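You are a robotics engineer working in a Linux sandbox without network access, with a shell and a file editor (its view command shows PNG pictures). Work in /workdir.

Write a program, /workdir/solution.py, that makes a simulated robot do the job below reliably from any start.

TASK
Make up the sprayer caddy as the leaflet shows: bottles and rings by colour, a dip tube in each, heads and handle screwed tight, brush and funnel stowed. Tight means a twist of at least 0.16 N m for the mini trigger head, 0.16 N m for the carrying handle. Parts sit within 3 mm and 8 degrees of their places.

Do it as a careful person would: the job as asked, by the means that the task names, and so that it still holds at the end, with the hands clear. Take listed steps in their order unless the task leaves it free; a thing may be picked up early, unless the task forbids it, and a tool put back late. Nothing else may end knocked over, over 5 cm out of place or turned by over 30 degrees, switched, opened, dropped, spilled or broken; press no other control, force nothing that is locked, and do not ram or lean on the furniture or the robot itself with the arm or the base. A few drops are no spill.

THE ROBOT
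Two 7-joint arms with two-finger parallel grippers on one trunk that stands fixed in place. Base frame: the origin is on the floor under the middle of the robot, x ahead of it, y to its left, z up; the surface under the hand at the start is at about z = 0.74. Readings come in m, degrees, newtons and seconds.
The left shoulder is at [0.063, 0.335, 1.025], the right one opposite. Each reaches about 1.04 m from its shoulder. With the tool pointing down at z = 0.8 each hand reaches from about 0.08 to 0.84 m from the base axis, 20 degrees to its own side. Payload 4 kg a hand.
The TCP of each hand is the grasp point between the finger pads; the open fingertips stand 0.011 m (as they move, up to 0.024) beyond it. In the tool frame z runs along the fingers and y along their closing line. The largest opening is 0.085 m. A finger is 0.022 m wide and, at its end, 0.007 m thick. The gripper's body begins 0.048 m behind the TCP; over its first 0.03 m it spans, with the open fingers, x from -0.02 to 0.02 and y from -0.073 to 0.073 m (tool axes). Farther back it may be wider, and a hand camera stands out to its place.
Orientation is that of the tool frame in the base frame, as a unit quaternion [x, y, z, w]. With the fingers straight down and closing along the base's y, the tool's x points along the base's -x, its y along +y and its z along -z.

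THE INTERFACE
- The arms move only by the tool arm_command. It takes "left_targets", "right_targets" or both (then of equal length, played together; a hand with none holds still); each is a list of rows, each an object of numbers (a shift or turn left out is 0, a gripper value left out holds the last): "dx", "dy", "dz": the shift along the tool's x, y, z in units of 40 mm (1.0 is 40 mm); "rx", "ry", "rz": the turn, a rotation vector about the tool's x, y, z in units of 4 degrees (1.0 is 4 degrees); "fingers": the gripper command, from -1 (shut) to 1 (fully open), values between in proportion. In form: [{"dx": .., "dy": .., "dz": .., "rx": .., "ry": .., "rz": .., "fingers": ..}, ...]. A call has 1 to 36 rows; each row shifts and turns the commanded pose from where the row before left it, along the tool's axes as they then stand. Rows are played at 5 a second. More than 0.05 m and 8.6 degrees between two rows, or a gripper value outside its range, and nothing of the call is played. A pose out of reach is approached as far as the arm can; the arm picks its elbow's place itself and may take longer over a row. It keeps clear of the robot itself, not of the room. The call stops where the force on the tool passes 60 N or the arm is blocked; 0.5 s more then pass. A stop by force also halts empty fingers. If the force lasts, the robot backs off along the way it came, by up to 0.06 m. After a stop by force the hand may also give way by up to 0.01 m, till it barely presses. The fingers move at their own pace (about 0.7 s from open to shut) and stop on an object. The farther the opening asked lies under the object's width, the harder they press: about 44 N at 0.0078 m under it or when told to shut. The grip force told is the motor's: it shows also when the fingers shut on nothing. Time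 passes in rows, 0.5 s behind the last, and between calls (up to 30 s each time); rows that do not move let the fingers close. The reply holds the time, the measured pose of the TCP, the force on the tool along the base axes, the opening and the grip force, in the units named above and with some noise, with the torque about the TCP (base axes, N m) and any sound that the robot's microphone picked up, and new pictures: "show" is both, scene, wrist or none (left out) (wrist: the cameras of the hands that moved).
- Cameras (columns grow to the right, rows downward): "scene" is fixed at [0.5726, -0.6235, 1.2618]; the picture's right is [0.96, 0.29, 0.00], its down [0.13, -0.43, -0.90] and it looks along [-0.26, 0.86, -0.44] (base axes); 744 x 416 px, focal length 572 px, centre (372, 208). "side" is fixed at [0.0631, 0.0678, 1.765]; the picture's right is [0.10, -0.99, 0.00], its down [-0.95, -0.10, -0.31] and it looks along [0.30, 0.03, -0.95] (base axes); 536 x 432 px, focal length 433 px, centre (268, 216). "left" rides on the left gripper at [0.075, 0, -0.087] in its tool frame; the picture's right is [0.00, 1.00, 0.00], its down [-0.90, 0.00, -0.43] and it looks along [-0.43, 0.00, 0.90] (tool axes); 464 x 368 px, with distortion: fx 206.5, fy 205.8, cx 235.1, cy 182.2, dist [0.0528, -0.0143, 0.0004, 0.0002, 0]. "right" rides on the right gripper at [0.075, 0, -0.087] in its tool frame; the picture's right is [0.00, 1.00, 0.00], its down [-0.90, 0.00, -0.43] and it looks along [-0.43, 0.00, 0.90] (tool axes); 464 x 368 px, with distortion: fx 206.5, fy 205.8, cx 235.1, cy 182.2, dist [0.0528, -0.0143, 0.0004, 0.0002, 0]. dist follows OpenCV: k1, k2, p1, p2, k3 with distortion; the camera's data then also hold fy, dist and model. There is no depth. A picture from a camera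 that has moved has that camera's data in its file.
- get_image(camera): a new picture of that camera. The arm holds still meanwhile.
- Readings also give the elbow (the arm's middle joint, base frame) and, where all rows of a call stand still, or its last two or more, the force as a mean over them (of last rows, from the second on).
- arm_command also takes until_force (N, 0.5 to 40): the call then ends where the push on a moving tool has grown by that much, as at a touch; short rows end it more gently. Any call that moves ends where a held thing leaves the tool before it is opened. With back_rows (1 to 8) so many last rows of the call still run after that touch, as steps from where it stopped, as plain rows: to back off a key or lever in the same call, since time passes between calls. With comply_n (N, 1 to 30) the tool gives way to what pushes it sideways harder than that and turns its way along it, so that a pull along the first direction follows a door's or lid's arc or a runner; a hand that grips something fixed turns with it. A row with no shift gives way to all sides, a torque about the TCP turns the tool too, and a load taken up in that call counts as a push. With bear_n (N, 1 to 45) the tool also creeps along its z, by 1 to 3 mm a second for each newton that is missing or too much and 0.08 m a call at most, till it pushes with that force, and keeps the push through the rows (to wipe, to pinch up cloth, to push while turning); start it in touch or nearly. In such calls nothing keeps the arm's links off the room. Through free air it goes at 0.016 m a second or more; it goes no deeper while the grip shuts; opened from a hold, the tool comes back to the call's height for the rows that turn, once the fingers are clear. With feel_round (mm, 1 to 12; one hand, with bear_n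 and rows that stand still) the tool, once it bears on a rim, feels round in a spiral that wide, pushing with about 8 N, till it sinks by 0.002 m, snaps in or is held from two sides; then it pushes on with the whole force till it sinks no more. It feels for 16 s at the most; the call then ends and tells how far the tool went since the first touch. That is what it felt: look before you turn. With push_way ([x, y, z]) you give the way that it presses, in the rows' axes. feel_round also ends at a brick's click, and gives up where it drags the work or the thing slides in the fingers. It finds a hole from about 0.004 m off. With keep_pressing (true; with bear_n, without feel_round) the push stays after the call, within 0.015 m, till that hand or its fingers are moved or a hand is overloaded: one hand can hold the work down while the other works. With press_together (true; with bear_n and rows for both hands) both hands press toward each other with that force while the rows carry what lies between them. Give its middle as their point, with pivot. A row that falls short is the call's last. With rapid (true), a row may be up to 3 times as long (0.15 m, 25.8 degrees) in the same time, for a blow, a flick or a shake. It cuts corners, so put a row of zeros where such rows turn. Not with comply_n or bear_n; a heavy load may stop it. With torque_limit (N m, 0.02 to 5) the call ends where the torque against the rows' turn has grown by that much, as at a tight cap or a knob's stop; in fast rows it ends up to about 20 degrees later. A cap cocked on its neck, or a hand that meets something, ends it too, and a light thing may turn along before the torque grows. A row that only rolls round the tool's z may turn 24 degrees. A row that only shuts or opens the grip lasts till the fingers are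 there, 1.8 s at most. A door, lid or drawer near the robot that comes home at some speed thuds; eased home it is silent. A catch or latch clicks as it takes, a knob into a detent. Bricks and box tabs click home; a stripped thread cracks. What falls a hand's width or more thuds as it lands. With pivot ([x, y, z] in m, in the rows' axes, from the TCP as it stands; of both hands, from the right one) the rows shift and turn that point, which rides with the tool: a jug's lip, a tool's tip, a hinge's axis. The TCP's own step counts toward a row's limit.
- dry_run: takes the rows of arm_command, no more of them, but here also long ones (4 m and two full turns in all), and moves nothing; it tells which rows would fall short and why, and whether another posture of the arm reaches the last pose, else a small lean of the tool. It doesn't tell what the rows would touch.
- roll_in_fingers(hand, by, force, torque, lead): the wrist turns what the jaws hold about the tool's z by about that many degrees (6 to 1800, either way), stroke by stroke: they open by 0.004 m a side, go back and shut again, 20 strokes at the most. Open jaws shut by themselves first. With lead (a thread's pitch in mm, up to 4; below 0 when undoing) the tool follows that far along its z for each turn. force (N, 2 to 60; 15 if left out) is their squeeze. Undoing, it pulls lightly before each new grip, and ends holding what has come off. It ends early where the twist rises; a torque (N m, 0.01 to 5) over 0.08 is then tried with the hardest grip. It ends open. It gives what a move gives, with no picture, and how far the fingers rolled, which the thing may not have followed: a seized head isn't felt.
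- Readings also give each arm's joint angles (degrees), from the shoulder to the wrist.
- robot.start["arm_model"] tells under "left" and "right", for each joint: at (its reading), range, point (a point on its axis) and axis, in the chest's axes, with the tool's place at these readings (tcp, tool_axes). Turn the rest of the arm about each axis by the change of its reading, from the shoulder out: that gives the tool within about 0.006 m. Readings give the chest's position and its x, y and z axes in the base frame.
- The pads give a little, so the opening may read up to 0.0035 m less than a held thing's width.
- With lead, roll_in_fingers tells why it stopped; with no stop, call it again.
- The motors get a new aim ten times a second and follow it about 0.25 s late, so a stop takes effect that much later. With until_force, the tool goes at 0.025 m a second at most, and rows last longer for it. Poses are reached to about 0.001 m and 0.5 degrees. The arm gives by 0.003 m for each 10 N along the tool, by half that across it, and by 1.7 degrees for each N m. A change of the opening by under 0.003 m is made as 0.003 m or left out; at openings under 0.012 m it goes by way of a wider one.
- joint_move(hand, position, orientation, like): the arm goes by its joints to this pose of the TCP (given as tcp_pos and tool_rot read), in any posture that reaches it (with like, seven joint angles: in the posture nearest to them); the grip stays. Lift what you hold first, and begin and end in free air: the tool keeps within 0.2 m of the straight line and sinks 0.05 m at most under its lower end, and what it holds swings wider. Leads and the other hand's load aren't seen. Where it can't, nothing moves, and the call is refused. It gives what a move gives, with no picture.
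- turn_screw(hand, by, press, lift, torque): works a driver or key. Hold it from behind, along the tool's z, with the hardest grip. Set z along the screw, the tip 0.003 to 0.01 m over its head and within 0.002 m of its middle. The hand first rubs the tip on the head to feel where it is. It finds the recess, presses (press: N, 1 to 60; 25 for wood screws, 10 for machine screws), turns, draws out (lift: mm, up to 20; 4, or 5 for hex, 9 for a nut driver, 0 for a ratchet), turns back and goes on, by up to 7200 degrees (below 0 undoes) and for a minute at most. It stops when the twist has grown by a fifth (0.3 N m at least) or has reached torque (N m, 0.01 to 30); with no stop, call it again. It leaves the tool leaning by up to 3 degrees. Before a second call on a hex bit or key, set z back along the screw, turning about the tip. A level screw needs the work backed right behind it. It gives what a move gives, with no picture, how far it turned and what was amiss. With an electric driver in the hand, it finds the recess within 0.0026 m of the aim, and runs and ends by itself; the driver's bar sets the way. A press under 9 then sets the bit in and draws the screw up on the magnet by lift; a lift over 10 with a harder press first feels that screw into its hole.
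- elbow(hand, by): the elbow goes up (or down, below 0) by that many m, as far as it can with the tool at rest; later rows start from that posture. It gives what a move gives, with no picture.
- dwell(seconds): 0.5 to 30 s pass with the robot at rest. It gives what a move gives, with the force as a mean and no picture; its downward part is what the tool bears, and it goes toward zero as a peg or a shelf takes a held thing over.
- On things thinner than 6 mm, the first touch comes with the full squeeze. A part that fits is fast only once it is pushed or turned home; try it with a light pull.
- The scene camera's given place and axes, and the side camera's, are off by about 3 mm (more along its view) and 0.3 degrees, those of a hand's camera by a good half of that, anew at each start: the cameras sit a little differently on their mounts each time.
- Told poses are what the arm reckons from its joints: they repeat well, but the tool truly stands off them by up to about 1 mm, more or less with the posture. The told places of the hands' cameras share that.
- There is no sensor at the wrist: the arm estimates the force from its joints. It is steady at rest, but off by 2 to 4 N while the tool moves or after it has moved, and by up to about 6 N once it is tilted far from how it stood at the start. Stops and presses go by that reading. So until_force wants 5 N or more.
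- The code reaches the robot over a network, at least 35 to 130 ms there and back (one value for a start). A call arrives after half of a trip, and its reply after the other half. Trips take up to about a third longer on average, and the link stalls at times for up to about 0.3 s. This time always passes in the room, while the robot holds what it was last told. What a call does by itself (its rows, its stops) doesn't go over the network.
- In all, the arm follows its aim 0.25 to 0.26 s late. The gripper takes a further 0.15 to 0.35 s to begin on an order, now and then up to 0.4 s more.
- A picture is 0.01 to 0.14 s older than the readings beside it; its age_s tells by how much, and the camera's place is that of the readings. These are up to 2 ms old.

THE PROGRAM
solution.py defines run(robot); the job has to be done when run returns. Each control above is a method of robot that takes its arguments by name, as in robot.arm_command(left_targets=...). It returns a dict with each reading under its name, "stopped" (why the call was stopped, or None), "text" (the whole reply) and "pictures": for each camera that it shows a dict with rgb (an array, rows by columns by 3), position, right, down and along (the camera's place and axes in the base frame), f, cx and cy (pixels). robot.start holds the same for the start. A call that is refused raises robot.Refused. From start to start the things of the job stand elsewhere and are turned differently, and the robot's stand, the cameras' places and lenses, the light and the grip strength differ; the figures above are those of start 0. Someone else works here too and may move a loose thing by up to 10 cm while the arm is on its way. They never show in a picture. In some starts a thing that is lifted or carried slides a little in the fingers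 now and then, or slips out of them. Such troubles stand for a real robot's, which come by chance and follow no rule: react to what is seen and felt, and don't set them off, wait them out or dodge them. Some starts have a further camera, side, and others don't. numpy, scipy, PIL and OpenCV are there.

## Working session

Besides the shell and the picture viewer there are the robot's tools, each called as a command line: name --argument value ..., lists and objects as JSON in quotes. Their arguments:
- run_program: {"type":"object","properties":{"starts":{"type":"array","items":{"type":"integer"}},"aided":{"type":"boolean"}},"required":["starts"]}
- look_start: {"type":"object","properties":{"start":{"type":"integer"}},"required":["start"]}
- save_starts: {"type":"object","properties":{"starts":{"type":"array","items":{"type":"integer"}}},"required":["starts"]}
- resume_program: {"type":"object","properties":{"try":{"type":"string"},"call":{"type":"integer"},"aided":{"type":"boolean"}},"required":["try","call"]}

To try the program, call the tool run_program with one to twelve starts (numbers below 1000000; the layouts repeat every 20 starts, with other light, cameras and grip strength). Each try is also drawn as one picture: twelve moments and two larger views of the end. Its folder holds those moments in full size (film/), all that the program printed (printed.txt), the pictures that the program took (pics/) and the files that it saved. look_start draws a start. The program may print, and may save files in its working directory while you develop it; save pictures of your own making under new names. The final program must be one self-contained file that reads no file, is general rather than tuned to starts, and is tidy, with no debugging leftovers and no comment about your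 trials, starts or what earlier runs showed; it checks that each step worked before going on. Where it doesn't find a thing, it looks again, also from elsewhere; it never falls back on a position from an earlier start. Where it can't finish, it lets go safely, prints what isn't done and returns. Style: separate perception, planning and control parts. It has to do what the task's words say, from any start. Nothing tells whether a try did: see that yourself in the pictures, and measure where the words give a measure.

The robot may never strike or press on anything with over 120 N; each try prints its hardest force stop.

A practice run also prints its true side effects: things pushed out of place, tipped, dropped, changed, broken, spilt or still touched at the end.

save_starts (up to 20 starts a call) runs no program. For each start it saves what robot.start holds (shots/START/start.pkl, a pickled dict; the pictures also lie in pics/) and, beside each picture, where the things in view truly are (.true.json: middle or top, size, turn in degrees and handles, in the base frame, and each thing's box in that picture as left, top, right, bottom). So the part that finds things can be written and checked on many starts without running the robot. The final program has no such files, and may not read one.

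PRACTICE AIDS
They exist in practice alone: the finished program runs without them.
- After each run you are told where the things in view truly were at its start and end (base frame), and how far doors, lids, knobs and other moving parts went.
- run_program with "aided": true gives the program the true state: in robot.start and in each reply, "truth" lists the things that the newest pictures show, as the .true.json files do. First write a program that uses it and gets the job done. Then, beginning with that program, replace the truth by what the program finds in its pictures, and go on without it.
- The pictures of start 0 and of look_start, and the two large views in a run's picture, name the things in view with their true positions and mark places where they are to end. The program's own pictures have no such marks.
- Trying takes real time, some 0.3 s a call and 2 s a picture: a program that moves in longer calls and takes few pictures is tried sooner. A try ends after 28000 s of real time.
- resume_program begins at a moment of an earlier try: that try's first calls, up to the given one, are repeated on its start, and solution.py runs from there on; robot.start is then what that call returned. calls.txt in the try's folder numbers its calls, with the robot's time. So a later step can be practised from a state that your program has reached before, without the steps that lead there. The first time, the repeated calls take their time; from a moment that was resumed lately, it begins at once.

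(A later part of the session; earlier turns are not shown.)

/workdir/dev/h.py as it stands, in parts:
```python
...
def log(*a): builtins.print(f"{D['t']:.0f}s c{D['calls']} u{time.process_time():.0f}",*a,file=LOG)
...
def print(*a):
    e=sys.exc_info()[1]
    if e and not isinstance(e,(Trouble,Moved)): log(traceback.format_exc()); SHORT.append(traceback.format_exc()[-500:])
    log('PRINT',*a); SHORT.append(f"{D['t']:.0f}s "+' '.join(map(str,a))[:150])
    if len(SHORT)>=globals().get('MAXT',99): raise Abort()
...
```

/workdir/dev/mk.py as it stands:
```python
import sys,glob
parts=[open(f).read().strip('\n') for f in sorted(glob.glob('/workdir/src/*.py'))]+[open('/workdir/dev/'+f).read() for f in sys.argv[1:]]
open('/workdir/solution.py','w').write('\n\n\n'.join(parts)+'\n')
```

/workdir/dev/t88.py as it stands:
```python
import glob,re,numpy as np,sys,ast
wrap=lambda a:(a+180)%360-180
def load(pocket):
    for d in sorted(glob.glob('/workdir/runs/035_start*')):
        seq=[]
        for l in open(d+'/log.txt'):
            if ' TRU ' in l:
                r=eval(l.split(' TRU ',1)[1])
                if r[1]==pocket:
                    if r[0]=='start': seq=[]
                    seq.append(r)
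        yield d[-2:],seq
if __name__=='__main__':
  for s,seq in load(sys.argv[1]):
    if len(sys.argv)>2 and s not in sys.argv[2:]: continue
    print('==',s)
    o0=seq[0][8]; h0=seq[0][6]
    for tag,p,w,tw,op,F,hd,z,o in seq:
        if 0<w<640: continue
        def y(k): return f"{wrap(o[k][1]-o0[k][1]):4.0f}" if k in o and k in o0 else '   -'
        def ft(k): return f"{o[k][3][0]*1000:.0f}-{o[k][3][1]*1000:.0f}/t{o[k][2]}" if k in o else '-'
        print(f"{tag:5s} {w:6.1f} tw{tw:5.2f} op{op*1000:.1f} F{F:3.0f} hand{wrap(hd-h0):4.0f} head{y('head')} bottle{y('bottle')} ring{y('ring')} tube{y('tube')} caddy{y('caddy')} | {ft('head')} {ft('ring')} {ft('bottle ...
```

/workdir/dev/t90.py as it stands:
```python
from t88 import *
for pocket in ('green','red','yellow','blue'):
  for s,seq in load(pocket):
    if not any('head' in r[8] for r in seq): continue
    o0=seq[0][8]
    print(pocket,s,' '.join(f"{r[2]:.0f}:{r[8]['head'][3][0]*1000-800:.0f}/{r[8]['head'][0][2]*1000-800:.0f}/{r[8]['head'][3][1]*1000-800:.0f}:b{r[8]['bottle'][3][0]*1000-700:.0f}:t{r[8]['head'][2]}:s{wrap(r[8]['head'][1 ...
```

run_program --starts '[41,42,43,44,45,46,47,49,50,51,57,59]' --aided true

```text
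start 41: the program ran to its end; ended at 995 s after 531 calls; force stops 0; side effects: none; picture: runs/036_start41/film.png
truly, at the start (base frame, m): sprayer caddy middle [0.535, 0.205, 0.765], turned -66.0 degrees; blue square bottle middle [0.407, 0.527, 0.79], turned -144.0 degrees; blue neck ring middle [0.362, 0.214, 0.744], turned 90.0 degrees; dip tube middle [0.595, -0.113, 0.799], turned 91.0 degrees; red square bottle middle [0.412, 0.404, 0.79], turned -36.0 degrees; red neck ring middle [0.322, 0.347, 0.744], turned 127.0 degrees; dip tube middle [0.559, -0.113, 0.799], turned 91.0 degrees; yellow square bottle middle [0.551, 0.377, 0.79], turned -96.0 degrees; yellow neck ring middle [0.379, 0.137, 0.744], turned 1.0 degrees; dip tube middle [0.523, -0.114, 0.799], turned 91.0 degrees; green square bottle middle [0.53, 0.461, 0.79], turned 33.0 degrees; green neck ring middle [0.34, 0.286, 0.744], turned -32.0 degrees; dip tube middle [0.487, -0.114, 0.799], turned 91.0 degrees; neck brush middle [0.447, -0.115, 0.798], turned 91.0 degrees; mini funnel middle [0.397, -0.115, 0.78], turned 91.0 degrees; mini trigger head middle [0.536, -0.004, 0.753], turned -53.0 degrees
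truly, at the end (base frame, m): sprayer caddy middle [0.585, 0.244, 0.765], turned -116.0 degrees; blue square bottle middle [0.407, 0.527, 0.79], turned -144.0 degrees; blue neck ring middle [0.362, 0.214, 0.744], turned 90.0 degrees; dip tube middle [0.595, -0.112, 0.799], turned 91.0 degrees; red square bottle middle [0.608, 0.177, 0.796], turned -114.0 degrees; red neck ring middle [0.609, 0.177, 0.828], turned 55.0 degrees; dip tube middle [0.559, -0.113, 0.799], turned 91.0 degrees; yellow square bottle middle [0.555, 0.382, 0.79], turned -99.0 degrees; yellow neck ring middle [0.379, 0.137, 0.744], turned 1.0 degrees; dip tube middle [0.523, -0.113, 0.799], turned 91.0 degrees; green square bottle middle [0.53, 0.461, 0.79], turned 33.0 degrees; green neck ring middle [0.34, 0.286, 0.744], turned -32.0 degrees; dip tube middle [0.609, 0.177, 0.812], turned 63.0 degrees; neck brush middle [0.447, -0.115, 0.798], turned 91.0 degrees; mini funnel middle [0.397, -0.115, 0.78], turned 91.0 degrees; mini trigger head middle [0.536, -0.004, 0.753], turned -53.0 degrees
red {'ring': True, 'tube': True} first:781 same:721 gentle:757 side:751 yaw:751 part:739
 
sim 996 cpu 46 real 2334 calls 531 mem 168

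start 42: the program ran to its end; ended at 1066 s after 550 calls; force stops 0; side effects: none; picture: runs/036_start42/film.png
truly, at the start (base frame, m): sprayer caddy middle [0.566, 0.142, 0.765], turned -79.0 degrees; blue square bottle middle [0.4, 0.456, 0.79], turned 164.0 degrees; blue neck ring middle [0.391, 0.126, 0.744], turned -143.0 degrees; dip tube middle [0.631, -0.158, 0.799], turned 88.0 degrees; red square bottle middle [0.41, 0.189, 0.79], turned 13.0 degrees; red neck ring middle [0.368, 0.352, 0.744], turned 9.0 degrees; dip tube middle [0.595, -0.156, 0.799], turned 88.0 degrees; yellow square bottle middle [0.507, 0.294, 0.79], turned -71.0 degrees; yellow neck ring middle [0.34, 0.062, 0.744], turned -150.0 degrees; dip tube middle [0.559, -0.155, 0.799], turned 88.0 degrees; green square bottle middle [0.491, 0.405, 0.79], turned 136.0 degrees; green neck ring middle [0.34, 0.19, 0.744], turned -21.0 degrees; dip tube middle [0.523, -0.154, 0.799], turned 88.0 degrees; neck brush middle [0.483, -0.153, 0.798], turned 88.0 degrees; mini funnel middle [0.395, -0.143, 0.772], turned -2.0 degrees; mini trigger head middle [0.62, -0.037, 0.761], turned -113.0 degrees
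truly, at the end (base frame, m): sprayer caddy middle [0.57, 0.145, 0.765], turned -82.0 degrees; blue square bottle middle [0.4, 0.456, 0.79], turned 164.0 degrees; blue neck ring middle [0.391, 0.126, 0.744], turned -143.0 degrees; dip tube middle [0.631, -0.158, 0.799], turned 88.0 degrees; red square bottle middle [0.626, 0.102, 0.796], turned 10.0 degrees; red neck ring middle [0.625, 0.102, 0.828], turned -37.0 degrees; dip tube middle [0.595, -0.156, 0.799], turned 88.0 degrees; yellow square bottle middle [0.507, 0.294, 0.79], turned -71.0 degrees; yellow neck ring middle [0.34, 0.062, 0.744], turned -150.0 degrees; dip tube middle [0.559, -0.155, 0.799], turned 88.0 degrees; green square bottle middle [0.491, 0.405, 0.79], turned 136.0 degrees; green neck ring middle [0.34, 0.19, 0.744], turned -21.0 degrees; dip tube middle [0.626, 0.101, 0.812], turned -61.0 degrees; neck brush middle [0.483, -0.153, 0.798], turned 88.0 degrees; mini funnel middle [0.395, -0.143, 0.772], turned -2.0 degrees; mini trigger head middle [0.625, 0.112, 0.859], turned -85.0 degrees
red {'ring': True, 'tube': True} first:757 same:745 gentle:751 side:722 yaw:721 part:721
 
sim 1066 cpu 49 real 2479 calls 550 mem 167

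start 43: the program ran to its end; ended at 1010 s after 531 calls; force stops 0; side effects: none; picture: runs/036_start43/film.png
truly, at the start (base frame, m): sprayer caddy middle [0.525, 0.15, 0.765], turned -90.0 degrees; blue square bottle middle [0.379, 0.448, 0.79], turned -163.0 degrees; blue neck ring middle [0.334, 0.165, 0.744], turned -132.0 degrees; dip tube middle [0.597, -0.114, 0.799], turned 93.0 degrees; red square bottle middle [0.432, 0.345, 0.79], turned -41.0 degrees; red neck ring middle [0.364, 0.309, 0.744], turned -98.0 degrees; dip tube middle [0.561, -0.116, 0.799], turned 93.0 degrees; yellow square bottle middle [0.577, 0.319, 0.79], turned 59.0 degrees; yellow neck ring middle [0.319, 0.101, 0.744], turned 50.0 degrees; dip tube middle [0.525, -0.118, 0.799], turned 93.0 degrees; green square bottle middle [0.527, 0.403, 0.79], turned 39.0 degrees; green neck ring middle [0.421, 0.277, 0.744], turned -74.0 degrees; dip tube middle [0.489, -0.12, 0.799], turned 93.0 degrees; neck brush middle [0.449, -0.122, 0.798], turned 93.0 degrees; mini funnel middle [0.368, -0.1, 0.774], turned 167.0 degrees; mini trigger head middle [0.65, -0.02, 0.752], turned 47.0 degrees
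truly, at the end (base frame, m): sprayer caddy middle [0.544, 0.162, 0.765], turned -106.0 degrees; blue square bottle middle [0.379, 0.448, 0.79], turned -163.0 degrees; blue neck ring middle [0.334, 0.165, 0.744], turned -132.0 degrees; dip tube middle [0.597, -0.114, 0.799], turned 93.0 degrees; red square bottle middle [0.579, 0.101, 0.796], turned -103.0 degrees; red neck ring middle [0.579, 0.1, 0.828], turned -131.0 degrees; dip tube middle [0.561, -0.116, 0.799], turned 93.0 degrees; yellow square bottle middle [0.577, 0.319, 0.79], turned 59.0 degrees; yellow neck ring middle [0.319, 0.101, 0.744], turned 50.0 degrees; dip tube middle [0.525, -0.118, 0.799], turned 93.0 degrees; green square bottle middle [0.527, 0.403, 0.79], turned 39.0 degrees; green neck ring middle [0.421, 0.277, 0.744], turned -74.0 degrees; dip tube middle [0.579, 0.1, 0.812], turned 104.0 degrees; neck brush middle [0.449, -0.122, 0.798], turned 93.0 degrees; mini funnel middle [0.368, -0.1, 0.774], turned 167.0 degrees; mini trigger head middle [0.65, -0.02, 0.752], turned 47.0 degrees
red {'ring': True, 'tube': True} first:727 same:715 gentle:757 side:745 yaw:715 part:751
143s Not where it was: red ring. 
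sim 1010 cpu 48 real 2262 calls 531 mem 165

start 44: the program ran to its end; ended at 987 s after 508 calls; force stops 0; side effects: none; picture: runs/036_start44/film.png
truly, at the start (base frame, m): sprayer caddy middle [0.552, 0.173, 0.765], turned 88.0 degrees; blue square bottle middle [0.425, 0.49, 0.79], turned -106.0 degrees; blue neck ring middle [0.316, 0.135, 0.744], turned -168.0 degrees; dip tube middle [0.66, -0.09, 0.799], turned 93.0 degrees; red square bottle middle [0.357, 0.236, 0.79], turned -179.0 degrees; red neck ring middle [0.331, 0.348, 0.744], turned -17.0 degrees; dip tube middle [0.624, -0.092, 0.799], turned 93.0 degrees; yellow square bottle middle [0.551, 0.315, 0.79], turned -62.0 degrees; yellow neck ring middle [0.418, 0.087, 0.744], turned -91.0 degrees; dip tube middle [0.588, -0.094, 0.799], turned 93.0 degrees; green square bottle middle [0.435, 0.305, 0.79], turned 164.0 degrees; green neck ring middle [0.399, 0.395, 0.744], turned 67.0 degrees; dip tube middle [0.552, -0.097, 0.799], turned 93.0 degrees; neck brush middle [0.512, -0.099, 0.798], turned 93.0 degrees; mini funnel middle [0.462, -0.102, 0.78], turned 93.0 degrees; mini trigger head middle [0.649, 0.021, 0.752], turned 86.0 degrees
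truly, at the end (base frame, m): sprayer caddy middle [0.553, 0.176, 0.765], turned 87.0 degrees; blue square bottle middle [0.425, 0.49, 0.79], turned -106.0 degrees; blue neck ring middle [0.316, 0.135, 0.744], turned -168.0 degrees; dip tube middle [0.66, -0.09, 0.799], turned 93.0 degrees; red square bottle middle [0.357, 0.236, 0.79], turned -179.0 degrees; red neck ring middle [0.331, 0.348, 0.744], turned -17.0 degrees; dip tube middle [0.624, -0.092, 0.799], turned 93.0 degrees; yellow square bottle middle [0.551, 0.315, 0.79], turned -62.0 degrees; yellow neck ring middle [0.418, 0.087, 0.744], turned -91.0 degrees; dip tube middle [0.588, -0.094, 0.799], turned 93.0 degrees; green square bottle middle [0.606, 0.223, 0.796], turned 179.0 degrees; green neck ring middle [0.605, 0.223, 0.828], turned 39.0 degrees; dip tube middle [0.605, 0.223, 0.812], turned 128.0 degrees; neck brush middle [0.512, -0.099, 0.798], turned 93.0 degrees; mini funnel middle [0.462, -0.102, 0.78], turned 93.0 degrees; mini trigger head middle [0.649, 0.021, 0.752], turned 86.0 degrees
green {'ring': False, 'tube': False} first:715 same:751 gentle:752 side:769 yaw:721 part:721
 
sim 987 cpu 47 real 2300 calls 508 mem 166

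start 45: the program ran to its end; ended at 934 s after 495 calls; force stops 0; side effects: none; picture: runs/036_start45/film.png
truly, at the start (base frame, m): sprayer caddy middle [0.538, 0.086, 0.765], turned -92.0 degrees; blue square bottle middle [0.454, 0.432, 0.79], turned 125.0 degrees; blue neck ring middle [0.41, 0.159, 0.744], turned 76.0 degrees; dip tube middle [0.61, -0.195, 0.799], turned 90.0 degrees; red square bottle middle [0.433, 0.268, 0.79], turned -62.0 degrees; red neck ring middle [0.483, 0.334, 0.744], turned 93.0 degrees; dip tube middle [0.574, -0.195, 0.799], turned 90.0 degrees; yellow square bottle middle [0.51, 0.223, 0.79], turned -113.0 degrees; yellow neck ring middle [0.393, 0.078, 0.744], turned 61.0 degrees; dip tube middle [0.538, -0.195, 0.799], turned 90.0 degrees; green square bottle middle [0.534, 0.403, 0.79], turned -50.0 degrees; green neck ring middle [0.338, 0.227, 0.744], turned 165.0 degrees; dip tube middle [0.502, -0.195, 0.799], turned 90.0 degrees; neck brush middle [0.462, -0.195, 0.798], turned 90.0 degrees; mini funnel middle [0.358, -0.233, 0.772], turned 94.0 degrees; mini trigger head middle [0.63, -0.101, 0.752], turned -171.0 degrees
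truly, at the end (base frame, m): sprayer caddy middle [0.54, 0.088, 0.765], turned -92.0 degrees; blue square bottle middle [0.454, 0.432, 0.79], turned 125.0 degrees; blue neck ring middle [0.41, 0.159, 0.744], turned 76.0 degrees; dip tube middle [0.61, -0.195, 0.799], turned 90.0 degrees; red square bottle middle [0.433, 0.268, 0.79], turned -62.0 degrees; red neck ring middle [0.483, 0.334, 0.744], turned 93.0 degrees; dip tube middle [0.574, -0.195, 0.799], turned 90.0 degrees; yellow square bottle middle [0.51, 0.223, 0.79], turned -113.0 degrees; yellow neck ring middle [0.393, 0.078, 0.744], turned 61.0 degrees; dip tube middle [0.538, -0.195, 0.799], turned 90.0 degrees; green square bottle middle [0.489, 0.039, 0.796], turned -89.0 degrees; green neck ring middle [0.489, 0.04, 0.828], turned 150.0 degrees; dip tube middle [0.489, 0.04, 0.812], turned 128.0 degrees; neck brush middle [0.462, -0.195, 0.798], turned 90.0 degrees; mini funnel middle [0.358, -0.233, 0.772], turned 94.0 degrees; mini trigger head middle [0.495, 0.047, 0.858], turned -130.0 degrees
green {'ring': True, 'tube': False} first:751 same:721 gentle:715 side:757 yaw:716 part:751
 
sim 934 cpu 46 real 2252 calls 495 mem 165

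start 46: the program ran to its end; ended at 979 s after 512 calls; force stops 0; side effects: none; picture: runs/036_start46/film.png
truly, at the start (base frame, m): sprayer caddy middle [0.475, 0.1, 0.765], turned -90.0 degrees; blue square bottle middle [0.33, 0.39, 0.79], turned 85.0 degrees; blue neck ring middle [0.268, 0.126, 0.744], turned -78.0 degrees; dip tube middle [0.57, -0.202, 0.799], turned 89.0 degrees; red square bottle middle [0.408, 0.299, 0.79], turned 140.0 degrees; red neck ring middle [0.272, 0.291, 0.744], turned -74.0 degrees; dip tube middle [0.534, -0.202, 0.799], turned 89.0 degrees; yellow square bottle middle [0.516, 0.235, 0.79], turned 120.0 degrees; yellow neck ring middle [0.34, 0.113, 0.744], turned 106.0 degrees; dip tube middle [0.498, -0.201, 0.799], turned 89.0 degrees; green square bottle middle [0.442, 0.396, 0.79], turned 36.0 degrees; green neck ring middle [0.333, 0.236, 0.744], turned 101.0 degrees; dip tube middle [0.462, -0.2, 0.799], turned 89.0 degrees; neck brush middle [0.422, -0.2, 0.798], turned 89.0 degrees; mini funnel middle [0.357, -0.154, 0.772], turned 11.0 degrees; mini trigger head middle [0.502, -0.031, 0.756], turned 161.0 degrees
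truly, at the end (base frame, m): sprayer caddy middle [0.487, 0.089, 0.765], turned -102.0 degrees; blue square bottle middle [0.33, 0.39, 0.79], turned 85.0 degrees; blue neck ring middle [0.268, 0.126, 0.744], turned -78.0 degrees; dip tube middle [0.57, -0.202, 0.799], turned 89.0 degrees; red square bottle middle [0.408, 0.299, 0.79], turned 140.0 degrees; red neck ring middle [0.272, 0.291, 0.744], turned -74.0 degrees; dip tube middle [0.534, -0.202, 0.799], turned 89.0 degrees; yellow square bottle middle [0.516, 0.235, 0.79], turned 120.0 degrees; yellow neck ring middle [0.34, 0.113, 0.744], turned 106.0 degrees; dip tube middle [0.498, -0.201, 0.799], turned 89.0 degrees; green square bottle middle [0.428, 0.05, 0.796], turned -10.0 degrees; green neck ring middle [0.427, 0.05, 0.828], turned 58.0 degrees; dip tube middle [0.427, 0.05, 0.812], turned 107.0 degrees; neck brush middle [0.422, -0.2, 0.798], turned 89.0 degrees; mini funnel middle [0.357, -0.154, 0.772], turned 11.0 degrees; mini trigger head middle [0.434, 0.059, 0.859], turned -128.0 degrees
green {'ring': False, 'tube': True} first:757 same:721 gentle:763 side:757 yaw:757 part:751
 
sim 979 cpu 51 real 2309 calls 512 mem 166

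start 47: the program ran to its end; ended at 954 s after 503 calls; force stops 0; side effects: none; picture: runs/036_start47/film.png
truly, at the start (base frame, m): sprayer caddy middle [0.565, 0.144, 0.765], turned -110.0 degrees; blue square bottle middle [0.471, 0.411, 0.79], turned -144.0 degrees; blue neck ring middle [0.349, 0.149, 0.744], turned -94.0 degrees; dip tube middle [0.584, -0.208, 0.799], turned 89.0 degrees; red square bottle middle [0.425, 0.312, 0.79], turned 88.0 degrees; red neck ring middle [0.382, 0.232, 0.744], turned 4.0 degrees; dip tube middle [0.548, -0.207, 0.799], turned 89.0 degrees; yellow square bottle middle [0.506, 0.307, 0.79], turned 34.0 degrees; yellow neck ring middle [0.399, 0.059, 0.744], turned 34.0 degrees; dip tube middle [0.512, -0.207, 0.799], turned 89.0 degrees; green square bottle middle [0.542, 0.434, 0.79], turned 17.0 degrees; green neck ring middle [0.407, 0.126, 0.744], turned 169.0 degrees; dip tube middle [0.476, -0.207, 0.799], turned 89.0 degrees; neck brush middle [0.436, -0.206, 0.798], turned 89.0 degrees; mini funnel middle [0.389, -0.163, 0.772], turned -103.0 degrees; mini trigger head middle [0.63, -0.027, 0.756], turned 180.0 degrees
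truly, at the end (base frame, m): sprayer caddy middle [0.568, 0.143, 0.765], turned -109.0 degrees; blue square bottle middle [0.471, 0.411, 0.79], turned -144.0 degrees; blue neck ring middle [0.349, 0.149, 0.744], turned -94.0 degrees; dip tube middle [0.584, -0.208, 0.799], turned 89.0 degrees; red square bottle middle [0.425, 0.312, 0.79], turned 88.0 degrees; red neck ring middle [0.382, 0.232, 0.744], turned 4.0 degrees; dip tube middle [0.548, -0.208, 0.799], turned 89.0 degrees; yellow square bottle middle [0.506, 0.307, 0.79], turned 34.0 degrees; yellow neck ring middle [0.399, 0.059, 0.744], turned 34.0 degrees; dip tube middle [0.512, -0.207, 0.799], turned 89.0 degrees; green square bottle middle [0.504, 0.112, 0.796], turned -17.0 degrees; green neck ring middle [0.504, 0.111, 0.828], turned 150.0 degrees; dip tube middle [0.504, 0.112, 0.812], turned 65.0 degrees; neck brush middle [0.436, -0.206, 0.798], turned 89.0 degrees; mini funnel middle [0.389, -0.163, 0.772], turned -103.0 degrees; mini trigger head middle [0.63, -0.027, 0.756], turned 179.0 degrees
green {'ring': True, 'tube': True} first:757 same:721 gentle:745 side:745 yaw:757 part:757
 
sim 954 cpu 44 real 2151 calls 503 mem 165

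start 49: the program ran to its end; ended at 1014 s after 534 calls; force stops 0; side effects: none; picture: runs/036_start49/film.png
truly, at the start (base frame, m): sprayer caddy middle [0.475, 0.1, 0.765], turned -90.0 degrees; blue square bottle middle [0.394, 0.321, 0.79], turned 71.0 degrees; blue neck ring middle [0.317, 0.143, 0.744], turned -61.0 degrees; dip tube middle [0.557, -0.211, 0.799], turned 91.0 degrees; red square bottle middle [0.393, 0.24, 0.79], turned 155.0 degrees; red neck ring middle [0.319, 0.327, 0.744], turned 129.0 degrees; dip tube middle [0.521, -0.211, 0.799], turned 91.0 degrees; yellow square bottle middle [0.477, 0.287, 0.79], turned 19.0 degrees; yellow neck ring middle [0.284, -0.005, 0.744], turned -99.0 degrees; dip tube middle [0.485, -0.212, 0.799], turned 91.0 degrees; green square bottle middle [0.358, 0.393, 0.79], turned 10.0 degrees; green neck ring middle [0.232, 0.123, 0.744], turned -33.0 degrees; dip tube middle [0.449, -0.212, 0.799], turned 91.0 degrees; neck brush middle [0.409, -0.213, 0.798], turned 91.0 degrees; mini funnel middle [0.32, -0.186, 0.772], turned -24.0 degrees; mini trigger head middle [0.576, -0.04, 0.752], turned 115.0 degrees
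truly, at the end (base frame, m): sprayer caddy middle [0.503, 0.116, 0.765], turned -114.0 degrees; blue square bottle middle [0.394, 0.321, 0.79], turned 71.0 degrees; blue neck ring middle [0.317, 0.143, 0.744], turned -61.0 degrees; dip tube middle [0.557, -0.211, 0.799], turned 91.0 degrees; red square bottle middle [0.528, 0.05, 0.796], turned 159.0 degrees; red neck ring middle [0.527, 0.05, 0.828], turned 104.0 degrees; dip tube middle [0.521, -0.211, 0.799], turned 91.0 degrees; yellow square bottle middle [0.477, 0.287, 0.79], turned 19.0 degrees; yellow neck ring middle [0.284, -0.005, 0.744], turned -99.0 degrees; dip tube middle [0.485, -0.212, 0.799], turned 91.0 degrees; green square bottle middle [0.358, 0.393, 0.79], turned 10.0 degrees; green neck ring middle [0.232, 0.123, 0.744], turned -33.0 degrees; dip tube middle [0.527, 0.05, 0.812], turned 55.0 degrees; neck brush middle [0.409, -0.213, 0.798], turned 91.0 degrees; mini funnel middle [0.32, -0.186, 0.772], turned -24.0 degrees; mini trigger head middle [0.576, -0.04, 0.752], turned 115.0 degrees
red {'ring': True, 'tube': False} first:732 same:721 gentle:751 side:727 yaw:727 part:739
145s Trouble: the red ring slipped out of the right hand. 
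sim 1014 cpu 50 real 2355 calls 534 mem 166

start 50: the program ran to its end; ended at 1043 s after 564 calls; force stops 0; side effects: none; picture: runs/036_start50/film.png
truly, at the start (base frame, m): sprayer caddy middle [0.575, 0.1, 0.765], turned -90.0 degrees; blue square bottle middle [0.533, 0.426, 0.79], turned 89.0 degrees; blue neck ring middle [0.405, 0.065, 0.744], turned -57.0 degrees; dip tube middle [0.602, -0.188, 0.799], turned 90.0 degrees; red square bottle middle [0.446, 0.295, 0.79], turned 98.0 degrees; red neck ring middle [0.493, 0.366, 0.744], turned 179.0 degrees; dip tube middle [0.566, -0.188, 0.799], turned 90.0 degrees; yellow square bottle middle [0.594, 0.257, 0.79], turned -165.0 degrees; yellow neck ring middle [0.36, 0.13, 0.744], turned 27.0 degrees; dip tube middle [0.53, -0.188, 0.799], turned 90.0 degrees; green square bottle middle [0.605, 0.386, 0.79], turned 159.0 degrees; green neck ring middle [0.53, 0.266, 0.744], turned -19.0 degrees; dip tube middle [0.494, -0.187, 0.799], turned 90.0 degrees; neck brush middle [0.454, -0.187, 0.798], turned 90.0 degrees; mini funnel middle [0.404, -0.187, 0.78], turned 90.0 degrees; mini trigger head middle [0.638, -0.092, 0.764], turned -28.0 degrees
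truly, at the end (base frame, m): sprayer caddy middle [0.576, 0.101, 0.765], turned -90.0 degrees; blue square bottle middle [0.533, 0.426, 0.79], turned 89.0 degrees; blue neck ring middle [0.405, 0.065, 0.744], turned -57.0 degrees; dip tube middle [0.602, -0.188, 0.799], turned 90.0 degrees; red square bottle middle [0.446, 0.295, 0.79], turned 98.0 degrees; red neck ring middle [0.493, 0.366, 0.744], turned 179.0 degrees; dip tube middle [0.566, -0.188, 0.799], turned 90.0 degrees; yellow square bottle middle [0.594, 0.257, 0.79], turned -165.0 degrees; yellow neck ring middle [0.36, 0.13, 0.744], turned 27.0 degrees; dip tube middle [0.53, -0.188, 0.799], turned 90.0 degrees; green square bottle middle [0.526, 0.051, 0.796], turned 93.0 degrees; green neck ring middle [0.526, 0.052, 0.828], turned -28.0 degrees; dip tube middle [0.527, 0.052, 0.812], turned 153.0 degrees; neck brush middle [0.454, -0.187, 0.798], turned 90.0 degrees; mini funnel middle [0.404, -0.187, 0.78], turned 90.0 degrees; mini trigger head middle [0.532, 0.059, 0.858], turned -128.0 degrees
green {'ring': False, 'tube': False} first:721 same:721 gentle:721 side:715 yaw:751 part:751
161s Trouble: the ring at the green pocket does not go in.
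170s Trouble: the green ring has tipped in the fingers. 
sim 1043 cpu 49 real 2459 calls 564 mem 164

start 51: the program ran to its end; ended at 988 s after 525 calls; force stops 0; side effects: none; picture: runs/036_start51/film.png
truly, at the start (base frame, m): sprayer caddy middle [0.568, 0.109, 0.765], turned -89.0 degrees; blue square bottle middle [0.445, 0.375, 0.79], turned 66.0 degrees; blue neck ring middle [0.398, 0.111, 0.744], turned -164.0 degrees; dip tube middle [0.622, -0.191, 0.799], turned 86.0 degrees; red square bottle middle [0.516, 0.332, 0.79], turned 23.0 degrees; red neck ring middle [0.378, 0.253, 0.744], turned -151.0 degrees; dip tube middle [0.586, -0.189, 0.799], turned 86.0 degrees; yellow square bottle middle [0.681, 0.249, 0.79], turned -38.0 degrees; yellow neck ring middle [0.365, 0.002, 0.744], turned -165.0 degrees; dip tube middle [0.55, -0.187, 0.799], turned 86.0 degrees; green square bottle middle [0.586, 0.271, 0.79], turned 15.0 degrees; green neck ring middle [0.51, 0.265, 0.744], turned 123.0 degrees; dip tube middle [0.514, -0.184, 0.799], turned 86.0 degrees; neck brush middle [0.474, -0.182, 0.798], turned 86.0 degrees; mini funnel middle [0.403, -0.217, 0.772], turned 4.0 degrees; mini trigger head middle [0.663, -0.046, 0.752], turned -89.0 degrees
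truly, at the end (base frame, m): sprayer caddy middle [0.611, 0.131, 0.765], turned -124.0 degrees; blue square bottle middle [0.445, 0.375, 0.79], turned 66.0 degrees; blue neck ring middle [0.398, 0.111, 0.744], turned -164.0 degrees; dip tube middle [0.622, -0.191, 0.799], turned 86.0 degrees; red square bottle middle [0.624, 0.062, 0.796], turned -32.0 degrees; red neck ring middle [0.624, 0.061, 0.828], turned 150.0 degrees; dip tube middle [0.586, -0.189, 0.799], turned 86.0 degrees; yellow square bottle middle [0.681, 0.249, 0.79], turned -38.0 degrees; yellow neck ring middle [0.365, 0.002, 0.744], turned -165.0 degrees; dip tube middle [0.55, -0.187, 0.799], turned 86.0 degrees; green square bottle middle [0.594, 0.28, 0.79], turned 23.0 degrees; green neck ring middle [0.51, 0.265, 0.744], turned 123.0 degrees; dip tube middle [0.624, 0.061, 0.812], turned 168.0 degrees; neck brush middle [0.474, -0.182, 0.798], turned 86.0 degrees; mini funnel middle [0.403, -0.217, 0.772], turned 4.0 degrees; mini trigger head middle [0.631, 0.07, 0.858], turned -126.0 degrees
red {'ring': True, 'tube': True} first:769 same:768 gentle:745 side:733 yaw:721 part:751
 
sim 988 cpu 44 real 2335 calls 525 mem 165

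start 57: the program ran to its end; ended at 970 s after 509 calls; force stops 0; side effects: none; picture: runs/036_start57/film.png
truly, at the start (base frame, m): sprayer caddy middle [0.593, 0.102, 0.765], turned -93.0 degrees; blue square bottle middle [0.446, 0.276, 0.79], turned 31.0 degrees; blue neck ring middle [0.403, 0.107, 0.744], turned 141.0 degrees; dip tube middle [0.659, -0.192, 0.799], turned 87.0 degrees; red square bottle middle [0.527, 0.255, 0.79], turned 32.0 degrees; red neck ring middle [0.416, 0.356, 0.744], turned -164.0 degrees; dip tube middle [0.624, -0.19, 0.799], turned 87.0 degrees; yellow square bottle middle [0.625, 0.246, 0.79], turned -160.0 degrees; yellow neck ring middle [0.37, 0.027, 0.744], turned 130.0 degrees; dip tube middle [0.588, -0.189, 0.799], turned 87.0 degrees; green square bottle middle [0.7, 0.31, 0.79], turned 19.0 degrees; green neck ring middle [0.442, 0.201, 0.744], turned -51.0 degrees; dip tube middle [0.552, -0.187, 0.799], turned 87.0 degrees; neck brush middle [0.512, -0.185, 0.798], turned 87.0 degrees; mini funnel middle [0.462, -0.182, 0.78], turned 87.0 degrees; mini trigger head middle [0.712, -0.099, 0.752], turned -96.0 degrees
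truly, at the end (base frame, m): sprayer caddy middle [0.61, 0.113, 0.765], turned -108.0 degrees; blue square bottle middle [0.446, 0.276, 0.79], turned 31.0 degrees; blue neck ring middle [0.403, 0.107, 0.744], turned 141.0 degrees; dip tube middle [0.66, -0.192, 0.799], turned 87.0 degrees; red square bottle middle [0.642, 0.05, 0.796], turned -15.0 degrees; red neck ring middle [0.642, 0.05, 0.828], turned 147.0 degrees; dip tube middle [0.624, -0.19, 0.799], turned 87.0 degrees; yellow square bottle middle [0.625, 0.246, 0.79], turned -160.0 degrees; yellow neck ring middle [0.37, 0.027, 0.744], turned 130.0 degrees; dip tube middle [0.588, -0.189, 0.799], turned 87.0 degrees; green square bottle middle [0.7, 0.31, 0.79], turned 19.0 degrees; green neck ring middle [0.442, 0.201, 0.744], turned -51.0 degrees; dip tube middle [0.642, 0.05, 0.812], turned -156.0 degrees; neck brush middle [0.512, -0.185, 0.798], turned 87.0 degrees; mini funnel middle [0.462, -0.182, 0.78], turned 87.0 degrees; mini trigger head middle [0.712, -0.099, 0.752], turned -96.0 degrees
red {'ring': True, 'tube': False} first:721 same:722 gentle:745 side:763 yaw:721 part:745
 
sim 970 cpu 42 real 2235 calls 509 mem 163

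start 59: the program ran to its end; ended at 901 s after 468 calls; force stops 0; side effects: none; picture: runs/036_start59/film.png
truly, at the start (base frame, m): sprayer caddy middle [0.518, 0.192, 0.765], turned -89.0 degrees; blue square bottle middle [0.375, 0.45, 0.79], turned 41.0 degrees; blue neck ring middle [0.344, 0.144, 0.744], turned 23.0 degrees; dip tube middle [0.634, -0.077, 0.799], turned 94.0 degrees; red square bottle middle [0.438, 0.355, 0.79], turned -94.0 degrees; red neck ring middle [0.374, 0.297, 0.744], turned 131.0 degrees; dip tube middle [0.598, -0.08, 0.799], turned 94.0 degrees; yellow square bottle middle [0.611, 0.366, 0.79], turned -72.0 degrees; yellow neck ring middle [0.277, 0.088, 0.744], turned 51.0 degrees; dip tube middle [0.562, -0.083, 0.799], turned 94.0 degrees; green square bottle middle [0.454, 0.433, 0.79], turned 124.0 degrees; green neck ring middle [0.362, 0.215, 0.744], turned 12.0 degrees; dip tube middle [0.526, -0.085, 0.799], turned 94.0 degrees; neck brush middle [0.486, -0.088, 0.798], turned 94.0 degrees; mini funnel middle [0.405, -0.056, 0.753], turned -88.0 degrees; mini trigger head middle [0.67, 0.034, 0.752], turned -82.0 degrees
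truly, at the end (base frame, m): sprayer caddy middle [0.533, 0.203, 0.765], turned -102.0 degrees; blue square bottle middle [0.375, 0.45, 0.79], turned 41.0 degrees; blue neck ring middle [0.344, 0.144, 0.744], turned 23.0 degrees; dip tube middle [0.634, -0.077, 0.799], turned 94.0 degrees; red square bottle middle [0.571, 0.144, 0.796], turned -100.0 degrees; red neck ring middle [0.572, 0.144, 0.828], turned 92.0 degrees; dip tube middle [0.598, -0.08, 0.799], turned 94.0 degrees; yellow square bottle middle [0.611, 0.366, 0.79], turned -72.0 degrees; yellow neck ring middle [0.277, 0.088, 0.744], turned 51.0 degrees; dip tube middle [0.562, -0.083, 0.799], turned 94.0 degrees; green square bottle middle [0.454, 0.433, 0.79], turned 124.0 degrees; green neck ring middle [0.362, 0.215, 0.744], turned 12.0 degrees; dip tube middle [0.571, 0.144, 0.812], turned 82.0 degrees; neck brush middle [0.486, -0.088, 0.798], turned 94.0 degrees; mini funnel middle [0.405, -0.056, 0.753], turned -88.0 degrees; mini trigger head middle [0.67, 0.034, 0.752], turned -82.0 degrees
red {'ring': True, 'tube': True} first:733 same:739 gentle:745 side:727 yaw:721 part:715
 
sim 901 cpu 43 real 2126 calls 468 mem 165
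```

```bash
cd /workdir && python3 dev/mk.py && for d in runs/036_start*; do echo $d; grep " CLASS" $d/log.txt | cut -d' ' -f5-; done
```

```text
runs/036_start41
first 704:-5 710:-7 716:-9 722:-4 728:-2 734:10 739:10 745:16 751:5 758:14 763:10 769:17 775:12 781:20
same 703:19 709:20 715:30 721:36
gentle 704:1 710:3 715:3 721:3 727:12 733:2 739:14 745:30 751:29 757:31
side 704:12 710:12 716:6 722:2 728:15 734:24 739:29 745:26 751:47
yaw 704:3 710:-6 716:-0 722:-3 728:5 734:14 740:23 745:27 751:40
part 704:3 710:7 716:3 722:9 727:17 733:31 739:34
runs/036_start42
first 704:-8 710:-12 716:-1 722:8 728:-11 734:-3 739:16 745:21 751:34 757:41
same 704:5 710:-3 716:9 722:12 728:9 734:8 739:23 745:41
gentle 704:19 710:19 716:20 722:17 728:25 734:31 739:9 745:37 751:49
side 704:17 710:13 716:44 722:36
yaw 704:9 710:29 715:25 721:70
part 704:13 710:0 715:38 721:45
runs/036_start43
first 704:1 710:8 715:27 721:32 727:40
same 704:12 710:24 715:48
gentle 704:7 710:-13 716:-10 722:-3 728:-12 733:-10 740:24 746:23 751:32 757:34
side 704:-8 710:3 716:4 722:-0 728:19 733:14 739:31 745:43
yaw 704:-7 710:33 715:33
part 704:7 710:13 716:35 722:23 728:27 733:14 739:19 745:21 751:40
runs/036_start44
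first 704:7 710:20 715:41
same 704:4 710:7 716:5 722:14 728:8 734:15 739:16 746:27 751:49
gentle 704:-4 710:3 716:2 722:11 728:2 734:8 740:19 746:38 752:42
side 704:-11 710:-18 716:-12 722:-19 728:-19 734:-11 740:-8 745:-5 751:5 757:15 763:25 769:44
yaw 704:2 710:-7 716:39 721:50
part 704:-3 710:10 715:31 721:46
runs/036_start45
first 704:-3 710:2 716:3 722:6 728:0 734:10 740:25 745:33 751:47
same 704:0 710:20 716:22 721:62
gentle 704:32 710:23 715:47
side 704:-18 710:-16 716:-2 722:9 728:-3 734:14 739:20 745:33 751:15 757:50
yaw 704:4 710:22 716:47
part 704:6 710:-5 716:-1 722:2 728:10 734:18 740:10 745:33 751:45
runs/036_start46
first 704:-4 710:-7 716:1 722:-6 728:8 734:26 740:22 745:19 751:25 757:54
same 704:7 709:16 715:25 721:55
gentle 704:-13 710:-5 716:-10 722:-1 728:2 733:0 739:9 745:20 751:24 757:30 763:52
side 704:-3 710:-6 716:-4 722:10 728:-2 734:3 740:14 745:26 751:31 757:32
yaw 704:-1 710:2 716:8 722:5 728:-2 734:4 740:17 745:10 751:40 757:27
part 704:0 710:-2 716:0 722:-3 728:2 734:16 739:18 745:30 751:30
runs/036_start47
first 704:-8 710:-12 716:3 722:0 728:8 734:9 740:9 746:14 751:38 757:47
same 704:11 710:15 715:35 721:50
gentle 704:1 710:-1 716:4 722:6 728:11 734:27 739:30 745:32
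side 704:9 710:7 716:7 722:22 728:7 733:29 739:31 745:40
yaw 704:-9 710:-6 716:6 722:6 728:-4 733:4 740:12 745:22 751:36 757:46
part 704:-7 710:8 716:3 722:-3 728:-2 734:5 740:21 745:19 751:38 757:45
runs/036_start49
first 703:9 709:12 715:22 721:18 727:42 732:33
same 704:13 710:10 715:47 721:36
gentle 704:-0 709:-1 716:4 721:23 727:21 733:14 739:20 745:39 751:48
side 704:5 710:7 715:21 721:38 727:30
yaw 704:-2 709:10 715:23 721:30 727:49
part 704:0 710:10 716:12 722:10 728:18 733:33 739:30
runs/036_start50
first 704:3 710:4 716:35 721:48
same 704:8 710:11 716:33 721:44
gentle 704:7 710:5 715:35 721:45
side 704:14 710:18 715:44
yaw 704:7 710:5 716:14 722:-9 728:7 734:18 740:27 746:30 751:46
part 704:-6 710:1 716:-1 722:1 728:19 734:25 739:28 745:31 751:38
runs/036_start51
first 704:-4 710:-12 716:-13 722:-1 728:2 733:1 740:11 745:29 752:7 757:32 763:27 769:46
same 704:-9 710:-3 716:8 722:5 728:11 733:16 739:15 745:29 751:19 757:28 763:29 768:61
gentle 704:-9 710:0 716:9 721:17 728:16 733:12 739:39 745:37
side 704:5 710:13 715:8 721:26 727:29 733:45
yaw 704:28 710:20 716:34 721:54
part 704:8 710:13 716:12 722:-4 728:6 734:19 740:10 745:19 751:43
runs/036_start57
first 704:-0 709:17 715:37 721:36
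same 704:3 710:7 716:36 722:24
gentle 704:4 709:13 716:8 722:4 727:8 733:23 739:29 745:32
side 704:-9 710:-9 716:-1 722:-4 727:5 734:22 739:33 745:20 751:25 757:25 763:43
yaw 704:-4 710:9 715:29 721:60
part 704:11 710:5 716:10 721:-0 728:9 734:16 739:29 745:33
runs/036_start59
first 704:-5 710:8 715:27 721:23 727:34 733:49
same 704:-4 710:8 716:10 722:19 728:16 733:26 739:42
gentle 704:5 710:-1 716:10 722:21 728:23 734:26 740:32 745:34
side 704:-1 710:10 716:12 721:27 727:37
yaw 704:9 710:15 715:34 721:43
part 704:18 710:22 715:44
```

```bash
cd /workdir && python3 - <<'E'
import glob,re,numpy as np
for d in sorted(glob.glob('runs/036_start*')):
    out=[]
    for l in open(d+'/log.txt'):
        if ' TRU ' in l:
            r=eval(l.split(' TRU ',1)[1]); o=r[8]
            if r[0]=='end':
                h=o.get('head'); dd=lambda k:(np.array(o[k][0][:2])-o['bottle'][0][:2])*1000 if k in o and 'bottle' in o else np.zeros(2)
                out.append(f"{r[2]:.0f}:"+(f"h{h[3][0]*1000-800:.0f}/{h[0][2]*1000-800:.0f}/{h[3][1]*1000-800:.0f}" if h else '')+f" r({dd('ring')[0]:.0f},{dd('ring')[1]:.0f})y{(o['ring'][1]-o['bottle'][1])%360:.0f} t({dd('tube')[0]:.0f},{dd('tube')[1]:.0f})t{o['tube'][2]}y{(o['tube'][1]-o['bottle'][1])%360:.0f} c{o['caddy'][1]:.0f}")
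    print(d[-2:],' | '.join(out))
E
cd dev; python3 t90.py | grep -v "^green" | cut -c1-700 | head -8
```

```text
41 781: r(0,-1)y168 t(0,-1)t0y188 c-85 | 721: r(0,-1)y169 t(1,-2)t3y190 c-99 | 757: r(1,0)y168 t(1,0)t1y185 c-116 | 751: r(0,0)y168 t(0,0)t0y180 c-116 | 751: r(-1,1)y170 t(-1,1)t1y178 c-116 | 739: r(0,0)y169 t(0,0)t1y176 c-116
42 757:h35/58/81 r(0,0)y314 t(0,0)t0y294 c-82 | 745:h35/58/81 r(-1,-1)y314 t(-1,0)t0y292 c-82 | 751:h35/58/81 r(-1,0)y313 t(-1,1)t0y293 c-82 | 722:h35/59/82 r(1,1)y313 t(0,1)t0y293 c-82 | 721:h35/58/81 r(-1,-1)y313 t(-1,0)t0y293 c-82 | 721:h35/58/82 r(-1,-1)y313 t(-1,-1)t0y289 c-82
43 727: r(0,0)y332 t(0,-1)t0y211 c-98 | 715: r(0,-1)y332 t(0,-1)t0y214 c-98 | 757: r(0,-1)y332 t(1,-1)t0y211 c-105 | 745: r(0,-1)y333 t(0,-1)t0y210 c-105 | 715: r(-1,0)y332 t(0,0)t0y210 c-105 | 751: r(0,-1)y332 t(0,-1)t0y206 c-106
44 715: r(1,0)y219 t(1,1)t0y304 c88 | 751: r(1,-1)y217 t(1,-1)t0y303 c89 | 752: r(1,1)y220 t(-1,0)t0y306 c89 | 769: r(0,0)y220 t(0,0)t0y303 c85 | 721: r(-1,0)y220 t(-1,0)t0y309 c87 | 721: r(-1,0)y220 t(-1,0)t0y309 c87
45 751:h35/58/81 r(1,0)y239 t(1,0)t0y217 c-92 | 721:h35/59/82 r(0,1)y240 t(0,1)t0y223 c-91 | 715:h35/58/82 r(0,1)y240 t(0,1)t0y224 c-92 | 757:h35/58/81 r(0,0)y238 t(0,-1)t0y221 c-91 | 716:h35/58/81 r(1,0)y239 t(1,0)t0y221 c-92 | 751:h35/58/81 r(0,1)y239 t(0,1)t0y216 c-92
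46 757:h35/58/81 r(1,0)y72 t(1,1)t0y118 c-90 | 721:h35/59/82 r(0,0)y72 t(0,0)t0y118 c-90 | 763:h35/58/81 r(1,0)y74 t(1,-1)t0y114 c-94 | 757:h35/58/81 r(0,0)y72 t(0,0)t0y116 c-98 | 757:h35/58/81 r(0,0)y69 t(0,0)t0y116 c-101 | 751:h35/58/82 r(0,-1)y69 t(0,0)t0y116 c-102
47 757: r(1,0)y166 t(1,0)t1y86 c-110 | 721: r(0,0)y167 t(-1,-1)t1y91 c-110 | 745: r(1,-1)y167 t(0,-1)t0y88 c-109 | 745: r(1,0)y166 t(0,0)t0y86 c-109 | 757: r(0,-1)y167 t(0,0)t0y84 c-109 | 757: r(0,-1)y167 t(0,-1)t0y81 c-109
49 732: r(0,0)y307 t(0,0)t1y268 c-102 | 721: r(0,0)y306 t(0,0)t0y266 c-107 | 751: r(-1,-1)y307 t(0,-1)t1y263 c-108 | 727: r(0,-1)y307 t(0,-1)t0y263 c-115 | 727: r(0,-1)y306 t(0,-1)t0y259 c-117 | 740: r(-1,0)y306 t(0,0)t0y255 c-114
50 721:h35/58/82 r(1,0)y234 t(1,0)t0y71 c-90 | 721:h35/59/82 r(1,1)y234 t(1,1)t0y70 c-90 | 721:h35/58/82 r(0,1)y235 t(1,1)t0y68 c-90 | 715:h35/59/82 r(1,1)y237 t(1,0)t0y67 c-90 | 751:h35/58/81 r(1,1)y239 t(1,0)t0y62 c-90 | 751:h35/58/81 r(1,1)y239 t(1,1)t0y59 c-90
51 769:h35/58/81 r(0,1)y187 t(0,0)t0y206 c-103 | 768:h35/58/82 r(-1,-1)y186 t(0,0)t1y202 c-112 | 745:h35/58/82 r(-1,-1)y185 t(-1,-1)t0y199 c-116 | 733:h35/59/82 r(0,0)y184 t(0,0)t0y197 c-124 | 721:h35/59/82 r(0,-1)y182 t(0,-1)t1y202 c-124 | 751:h35/59/82 r(-1,0)y182 t(-1,0)t1y200 c-124
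57 721: r(0,-1)y165 t(1,-1)t0y227 c-96 | 722: r(-1,-1)y163 t(-1,-1)t0y225 c-98 | 745: r(1,-1)y163 t(0,0)t0y222 c-99 | 763: r(0,-1)y165 t(0,0)t0y222 c-106 | 721: r(0,0)y162 t(-1,0)t0y222 c-107 | 745: r(0,0)y162 t(0,0)t0y219 c-108
59 733: r(-1,-1)y192 t(-1,0)t0y193 c-97 | 740: r(0,0)y191 t(0,-1)t0y189 c-97 | 745: r(-1,0)y191 t(-1,1)t0y187 c-98 | 727: r(-1,-1)y192 t(-1,-1)t0y184 c-102 | 721: r(0,0)y191 t(0,0)t0y181 c-102 | 715: r(1,0)y191 t(0,0)t0y182 c-102
yellow 41 0:41/65/88:b46:t1:s-180 250:39/62/86:b46:t1:s180 330:38/62/85:b46:t1:s180 510:36/60/84:b45:t2:s0 660:36/59/83:b45:t1:s-180 670:36/59/83:b45:t1:s-180 680:35/59/83:b45:t1:s-180 690:36/59/82:b46:t1:s0 700:35/59/82:b46:t1:s0 710:35/59/82:b46:t0:s0 714:35/59/82:b46:t1:s0 718:35/58/82:b46:t0:s0 722:35/59/82:b46:t1:s1 726:35/59/82:b46:t1:s1 730:35/59/82:b46:t1:s1 734:35/58/82:b46:t1:s1 738:35/58/82:b46:t1:s2 742:35/58/82:b46:t1:s2 745:35/58/82:b46:t1:s2
yellow 47 0:41/65/88:b46:t1:s-180 240:40/63/86:b46:t0:s-180 420:38/61/84:b46:t0:s0 610:36/59/83:b46:t0:s-180 660:36/59/82:b46:t0:s0 670:36/59/82:b46:t0:s0 680:36/59/82:b46:t0:s0 690:36/59/82:b46:t0:s0 700:35/59/82:b46:t0:s0 710:35/58/82:b46:t0:s0 714:35/59/82:b46:t0:s-0 718:35/58/82:b46:t0:s0 722:35/58/82:b46:t0:s-0 725:35/58/81:b46:t0:s-0 729:35/58/82:b46:t0:s-0 733:35/58/82:b46:t0:s-0 738:35/58/82:b46:t1:s-0 741:35/58/82:b46:t1:s0 745:35/58/82:b46:t1:s0 749:35/58/82:b46:t1:s0
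blue 44 0:42/65/88:b46:t0:s-0 250:39/62/86:b46:t0:s-0 320:39/62/85:b46:t0:s-0 490:37/60/83:b46:t0:s-180 660:36/59/82:b46:t0:s1 670:36/59/82:b46:t0:s-179 680:36/59/82:b46:t0:s180 690:35/59/82:b46:t0:s-179 700:35/59/82:b46:t0:s-180 710:35/59/82:b46:t0:s-180 713:35/58/82:b46:t0:s-179 717:35/59/82:b46:t0:s-179 721:35/59/82:b46:t0:s-179 724:35/59/82:b46:t0:s-179 728:35/58/82:b46:t0:s-178 732:35/58/82:b46:t0:s-177 736:35/58/82:b46:t0:s-176
blue 49 0:42/65/89:b46:t2:s-180 250:39/63/86:b46:t1:s-180 300:39/62/86:b46:t1:s-180 470:37/61/84:b46:t2:s0 660:36/60/83:b46:t1:s-180 670:36/59/82:b46:t1:s0 679:36/59/82:b46:t1:s0 690:35/59/82:b46:t1:s0 700:35/59/82:b46:t1:s0 710:35/59/82:b46:t1:s0 714:35/59/82:b46:t1:s0 718:35/59/82:b46:t1:s0 722:35/59/82:b46:t1:s0 726:35/59/82:b46:t1:s0 729:35/59/82:b46:t1:s1 733:35/59/82:b46:t1:s1 737:35/59/82:b46:t1:s1 741:35/59/82:b46:t1:s2 744:35/58/82:b46:t1:s1 748:35/58/82:b46:t1:s1 752:35/58/82:b46:t1:s2 756:35/58/82:b46:t1:s3
blue 57 0:42/65/88:b46:t0:s-180 250:39/62/86:b46:t0:s180 279:39/62/85:b46:t0:s-180 459:38/61/84:b46:t0:s0 639:36/59/82:b46:t0:s-180 660:36/59/82:b46:t0:s0 670:36/59/82:b46:t0:s0 680:36/59/82:b46:t0:s-0 690:36/59/82:b46:t0:s-0 700:35/59/82:b46:t0:s-0 710:35/59/82:b46:t0:s0 714:35/59/82:b46:t0:s1 718:35/58/82:b46:t0:s1 722:35/58/82:b46:t0:s1 726:35/58/82:b46:t0:s1 730:35/58/82:b46:t0:s1 734:35/58/82:b46:t0:s0 738:35/58/82:b46:t1:s0 741:35/58/82:b46:t1:s1 745:35/58/82:b46:t1:s1 749:35/58/82:b46:t1:s2 753:35/58/82:b46:t1:s2 757:35/58/82:b46:t1:s3 760:35/58/82:b46:t1:s2 764:35/58/82:b46:t1:s4 768:35/58/82:b46:t1:s5
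blue 59 0:41/65/88:b45:t0:s-179 250:39/62/85:b46:t0:s-180 299:39/62/85:b46:t1:s-180 469:37/61/84:b46:t0:s0 649:36/59/82:b46:t0:s-180 660:36/59/82:b46:t0:s-0 670:35/59/82:b45:t1:s0 680:35/59/82:b45:t1:s0 690:35/58/82:b45:t0:s0 700:35/59/82:b46:t0:s-0 710:35/58/82:b46:t0:s0 714:35/58/81:b46:t0:s-0 718:35/58/81:b46:t0:s1 722:35/58/81:b46:t0:s0 726:35/58/81:b46:t0:s1 730:35/58/81:b46:t0:s1 734:35/58/81:b46:t0:s1 738:35/58/81:b46:t0:s0 741:35/58/81:b46:t0:s0 746:35/58/81:b46:t0:s1 749:35/58/81:b46:t0:s1 753:35/58/81:b46:t0:s2 757:35/58/81:b46:t0:s2 761:35/58/81:b46:t0:s2 765:35/58/81:b46:t0:s2 768:35/58/81:b46:t0:s2 772:35/58/81:b46:t0:s4
```

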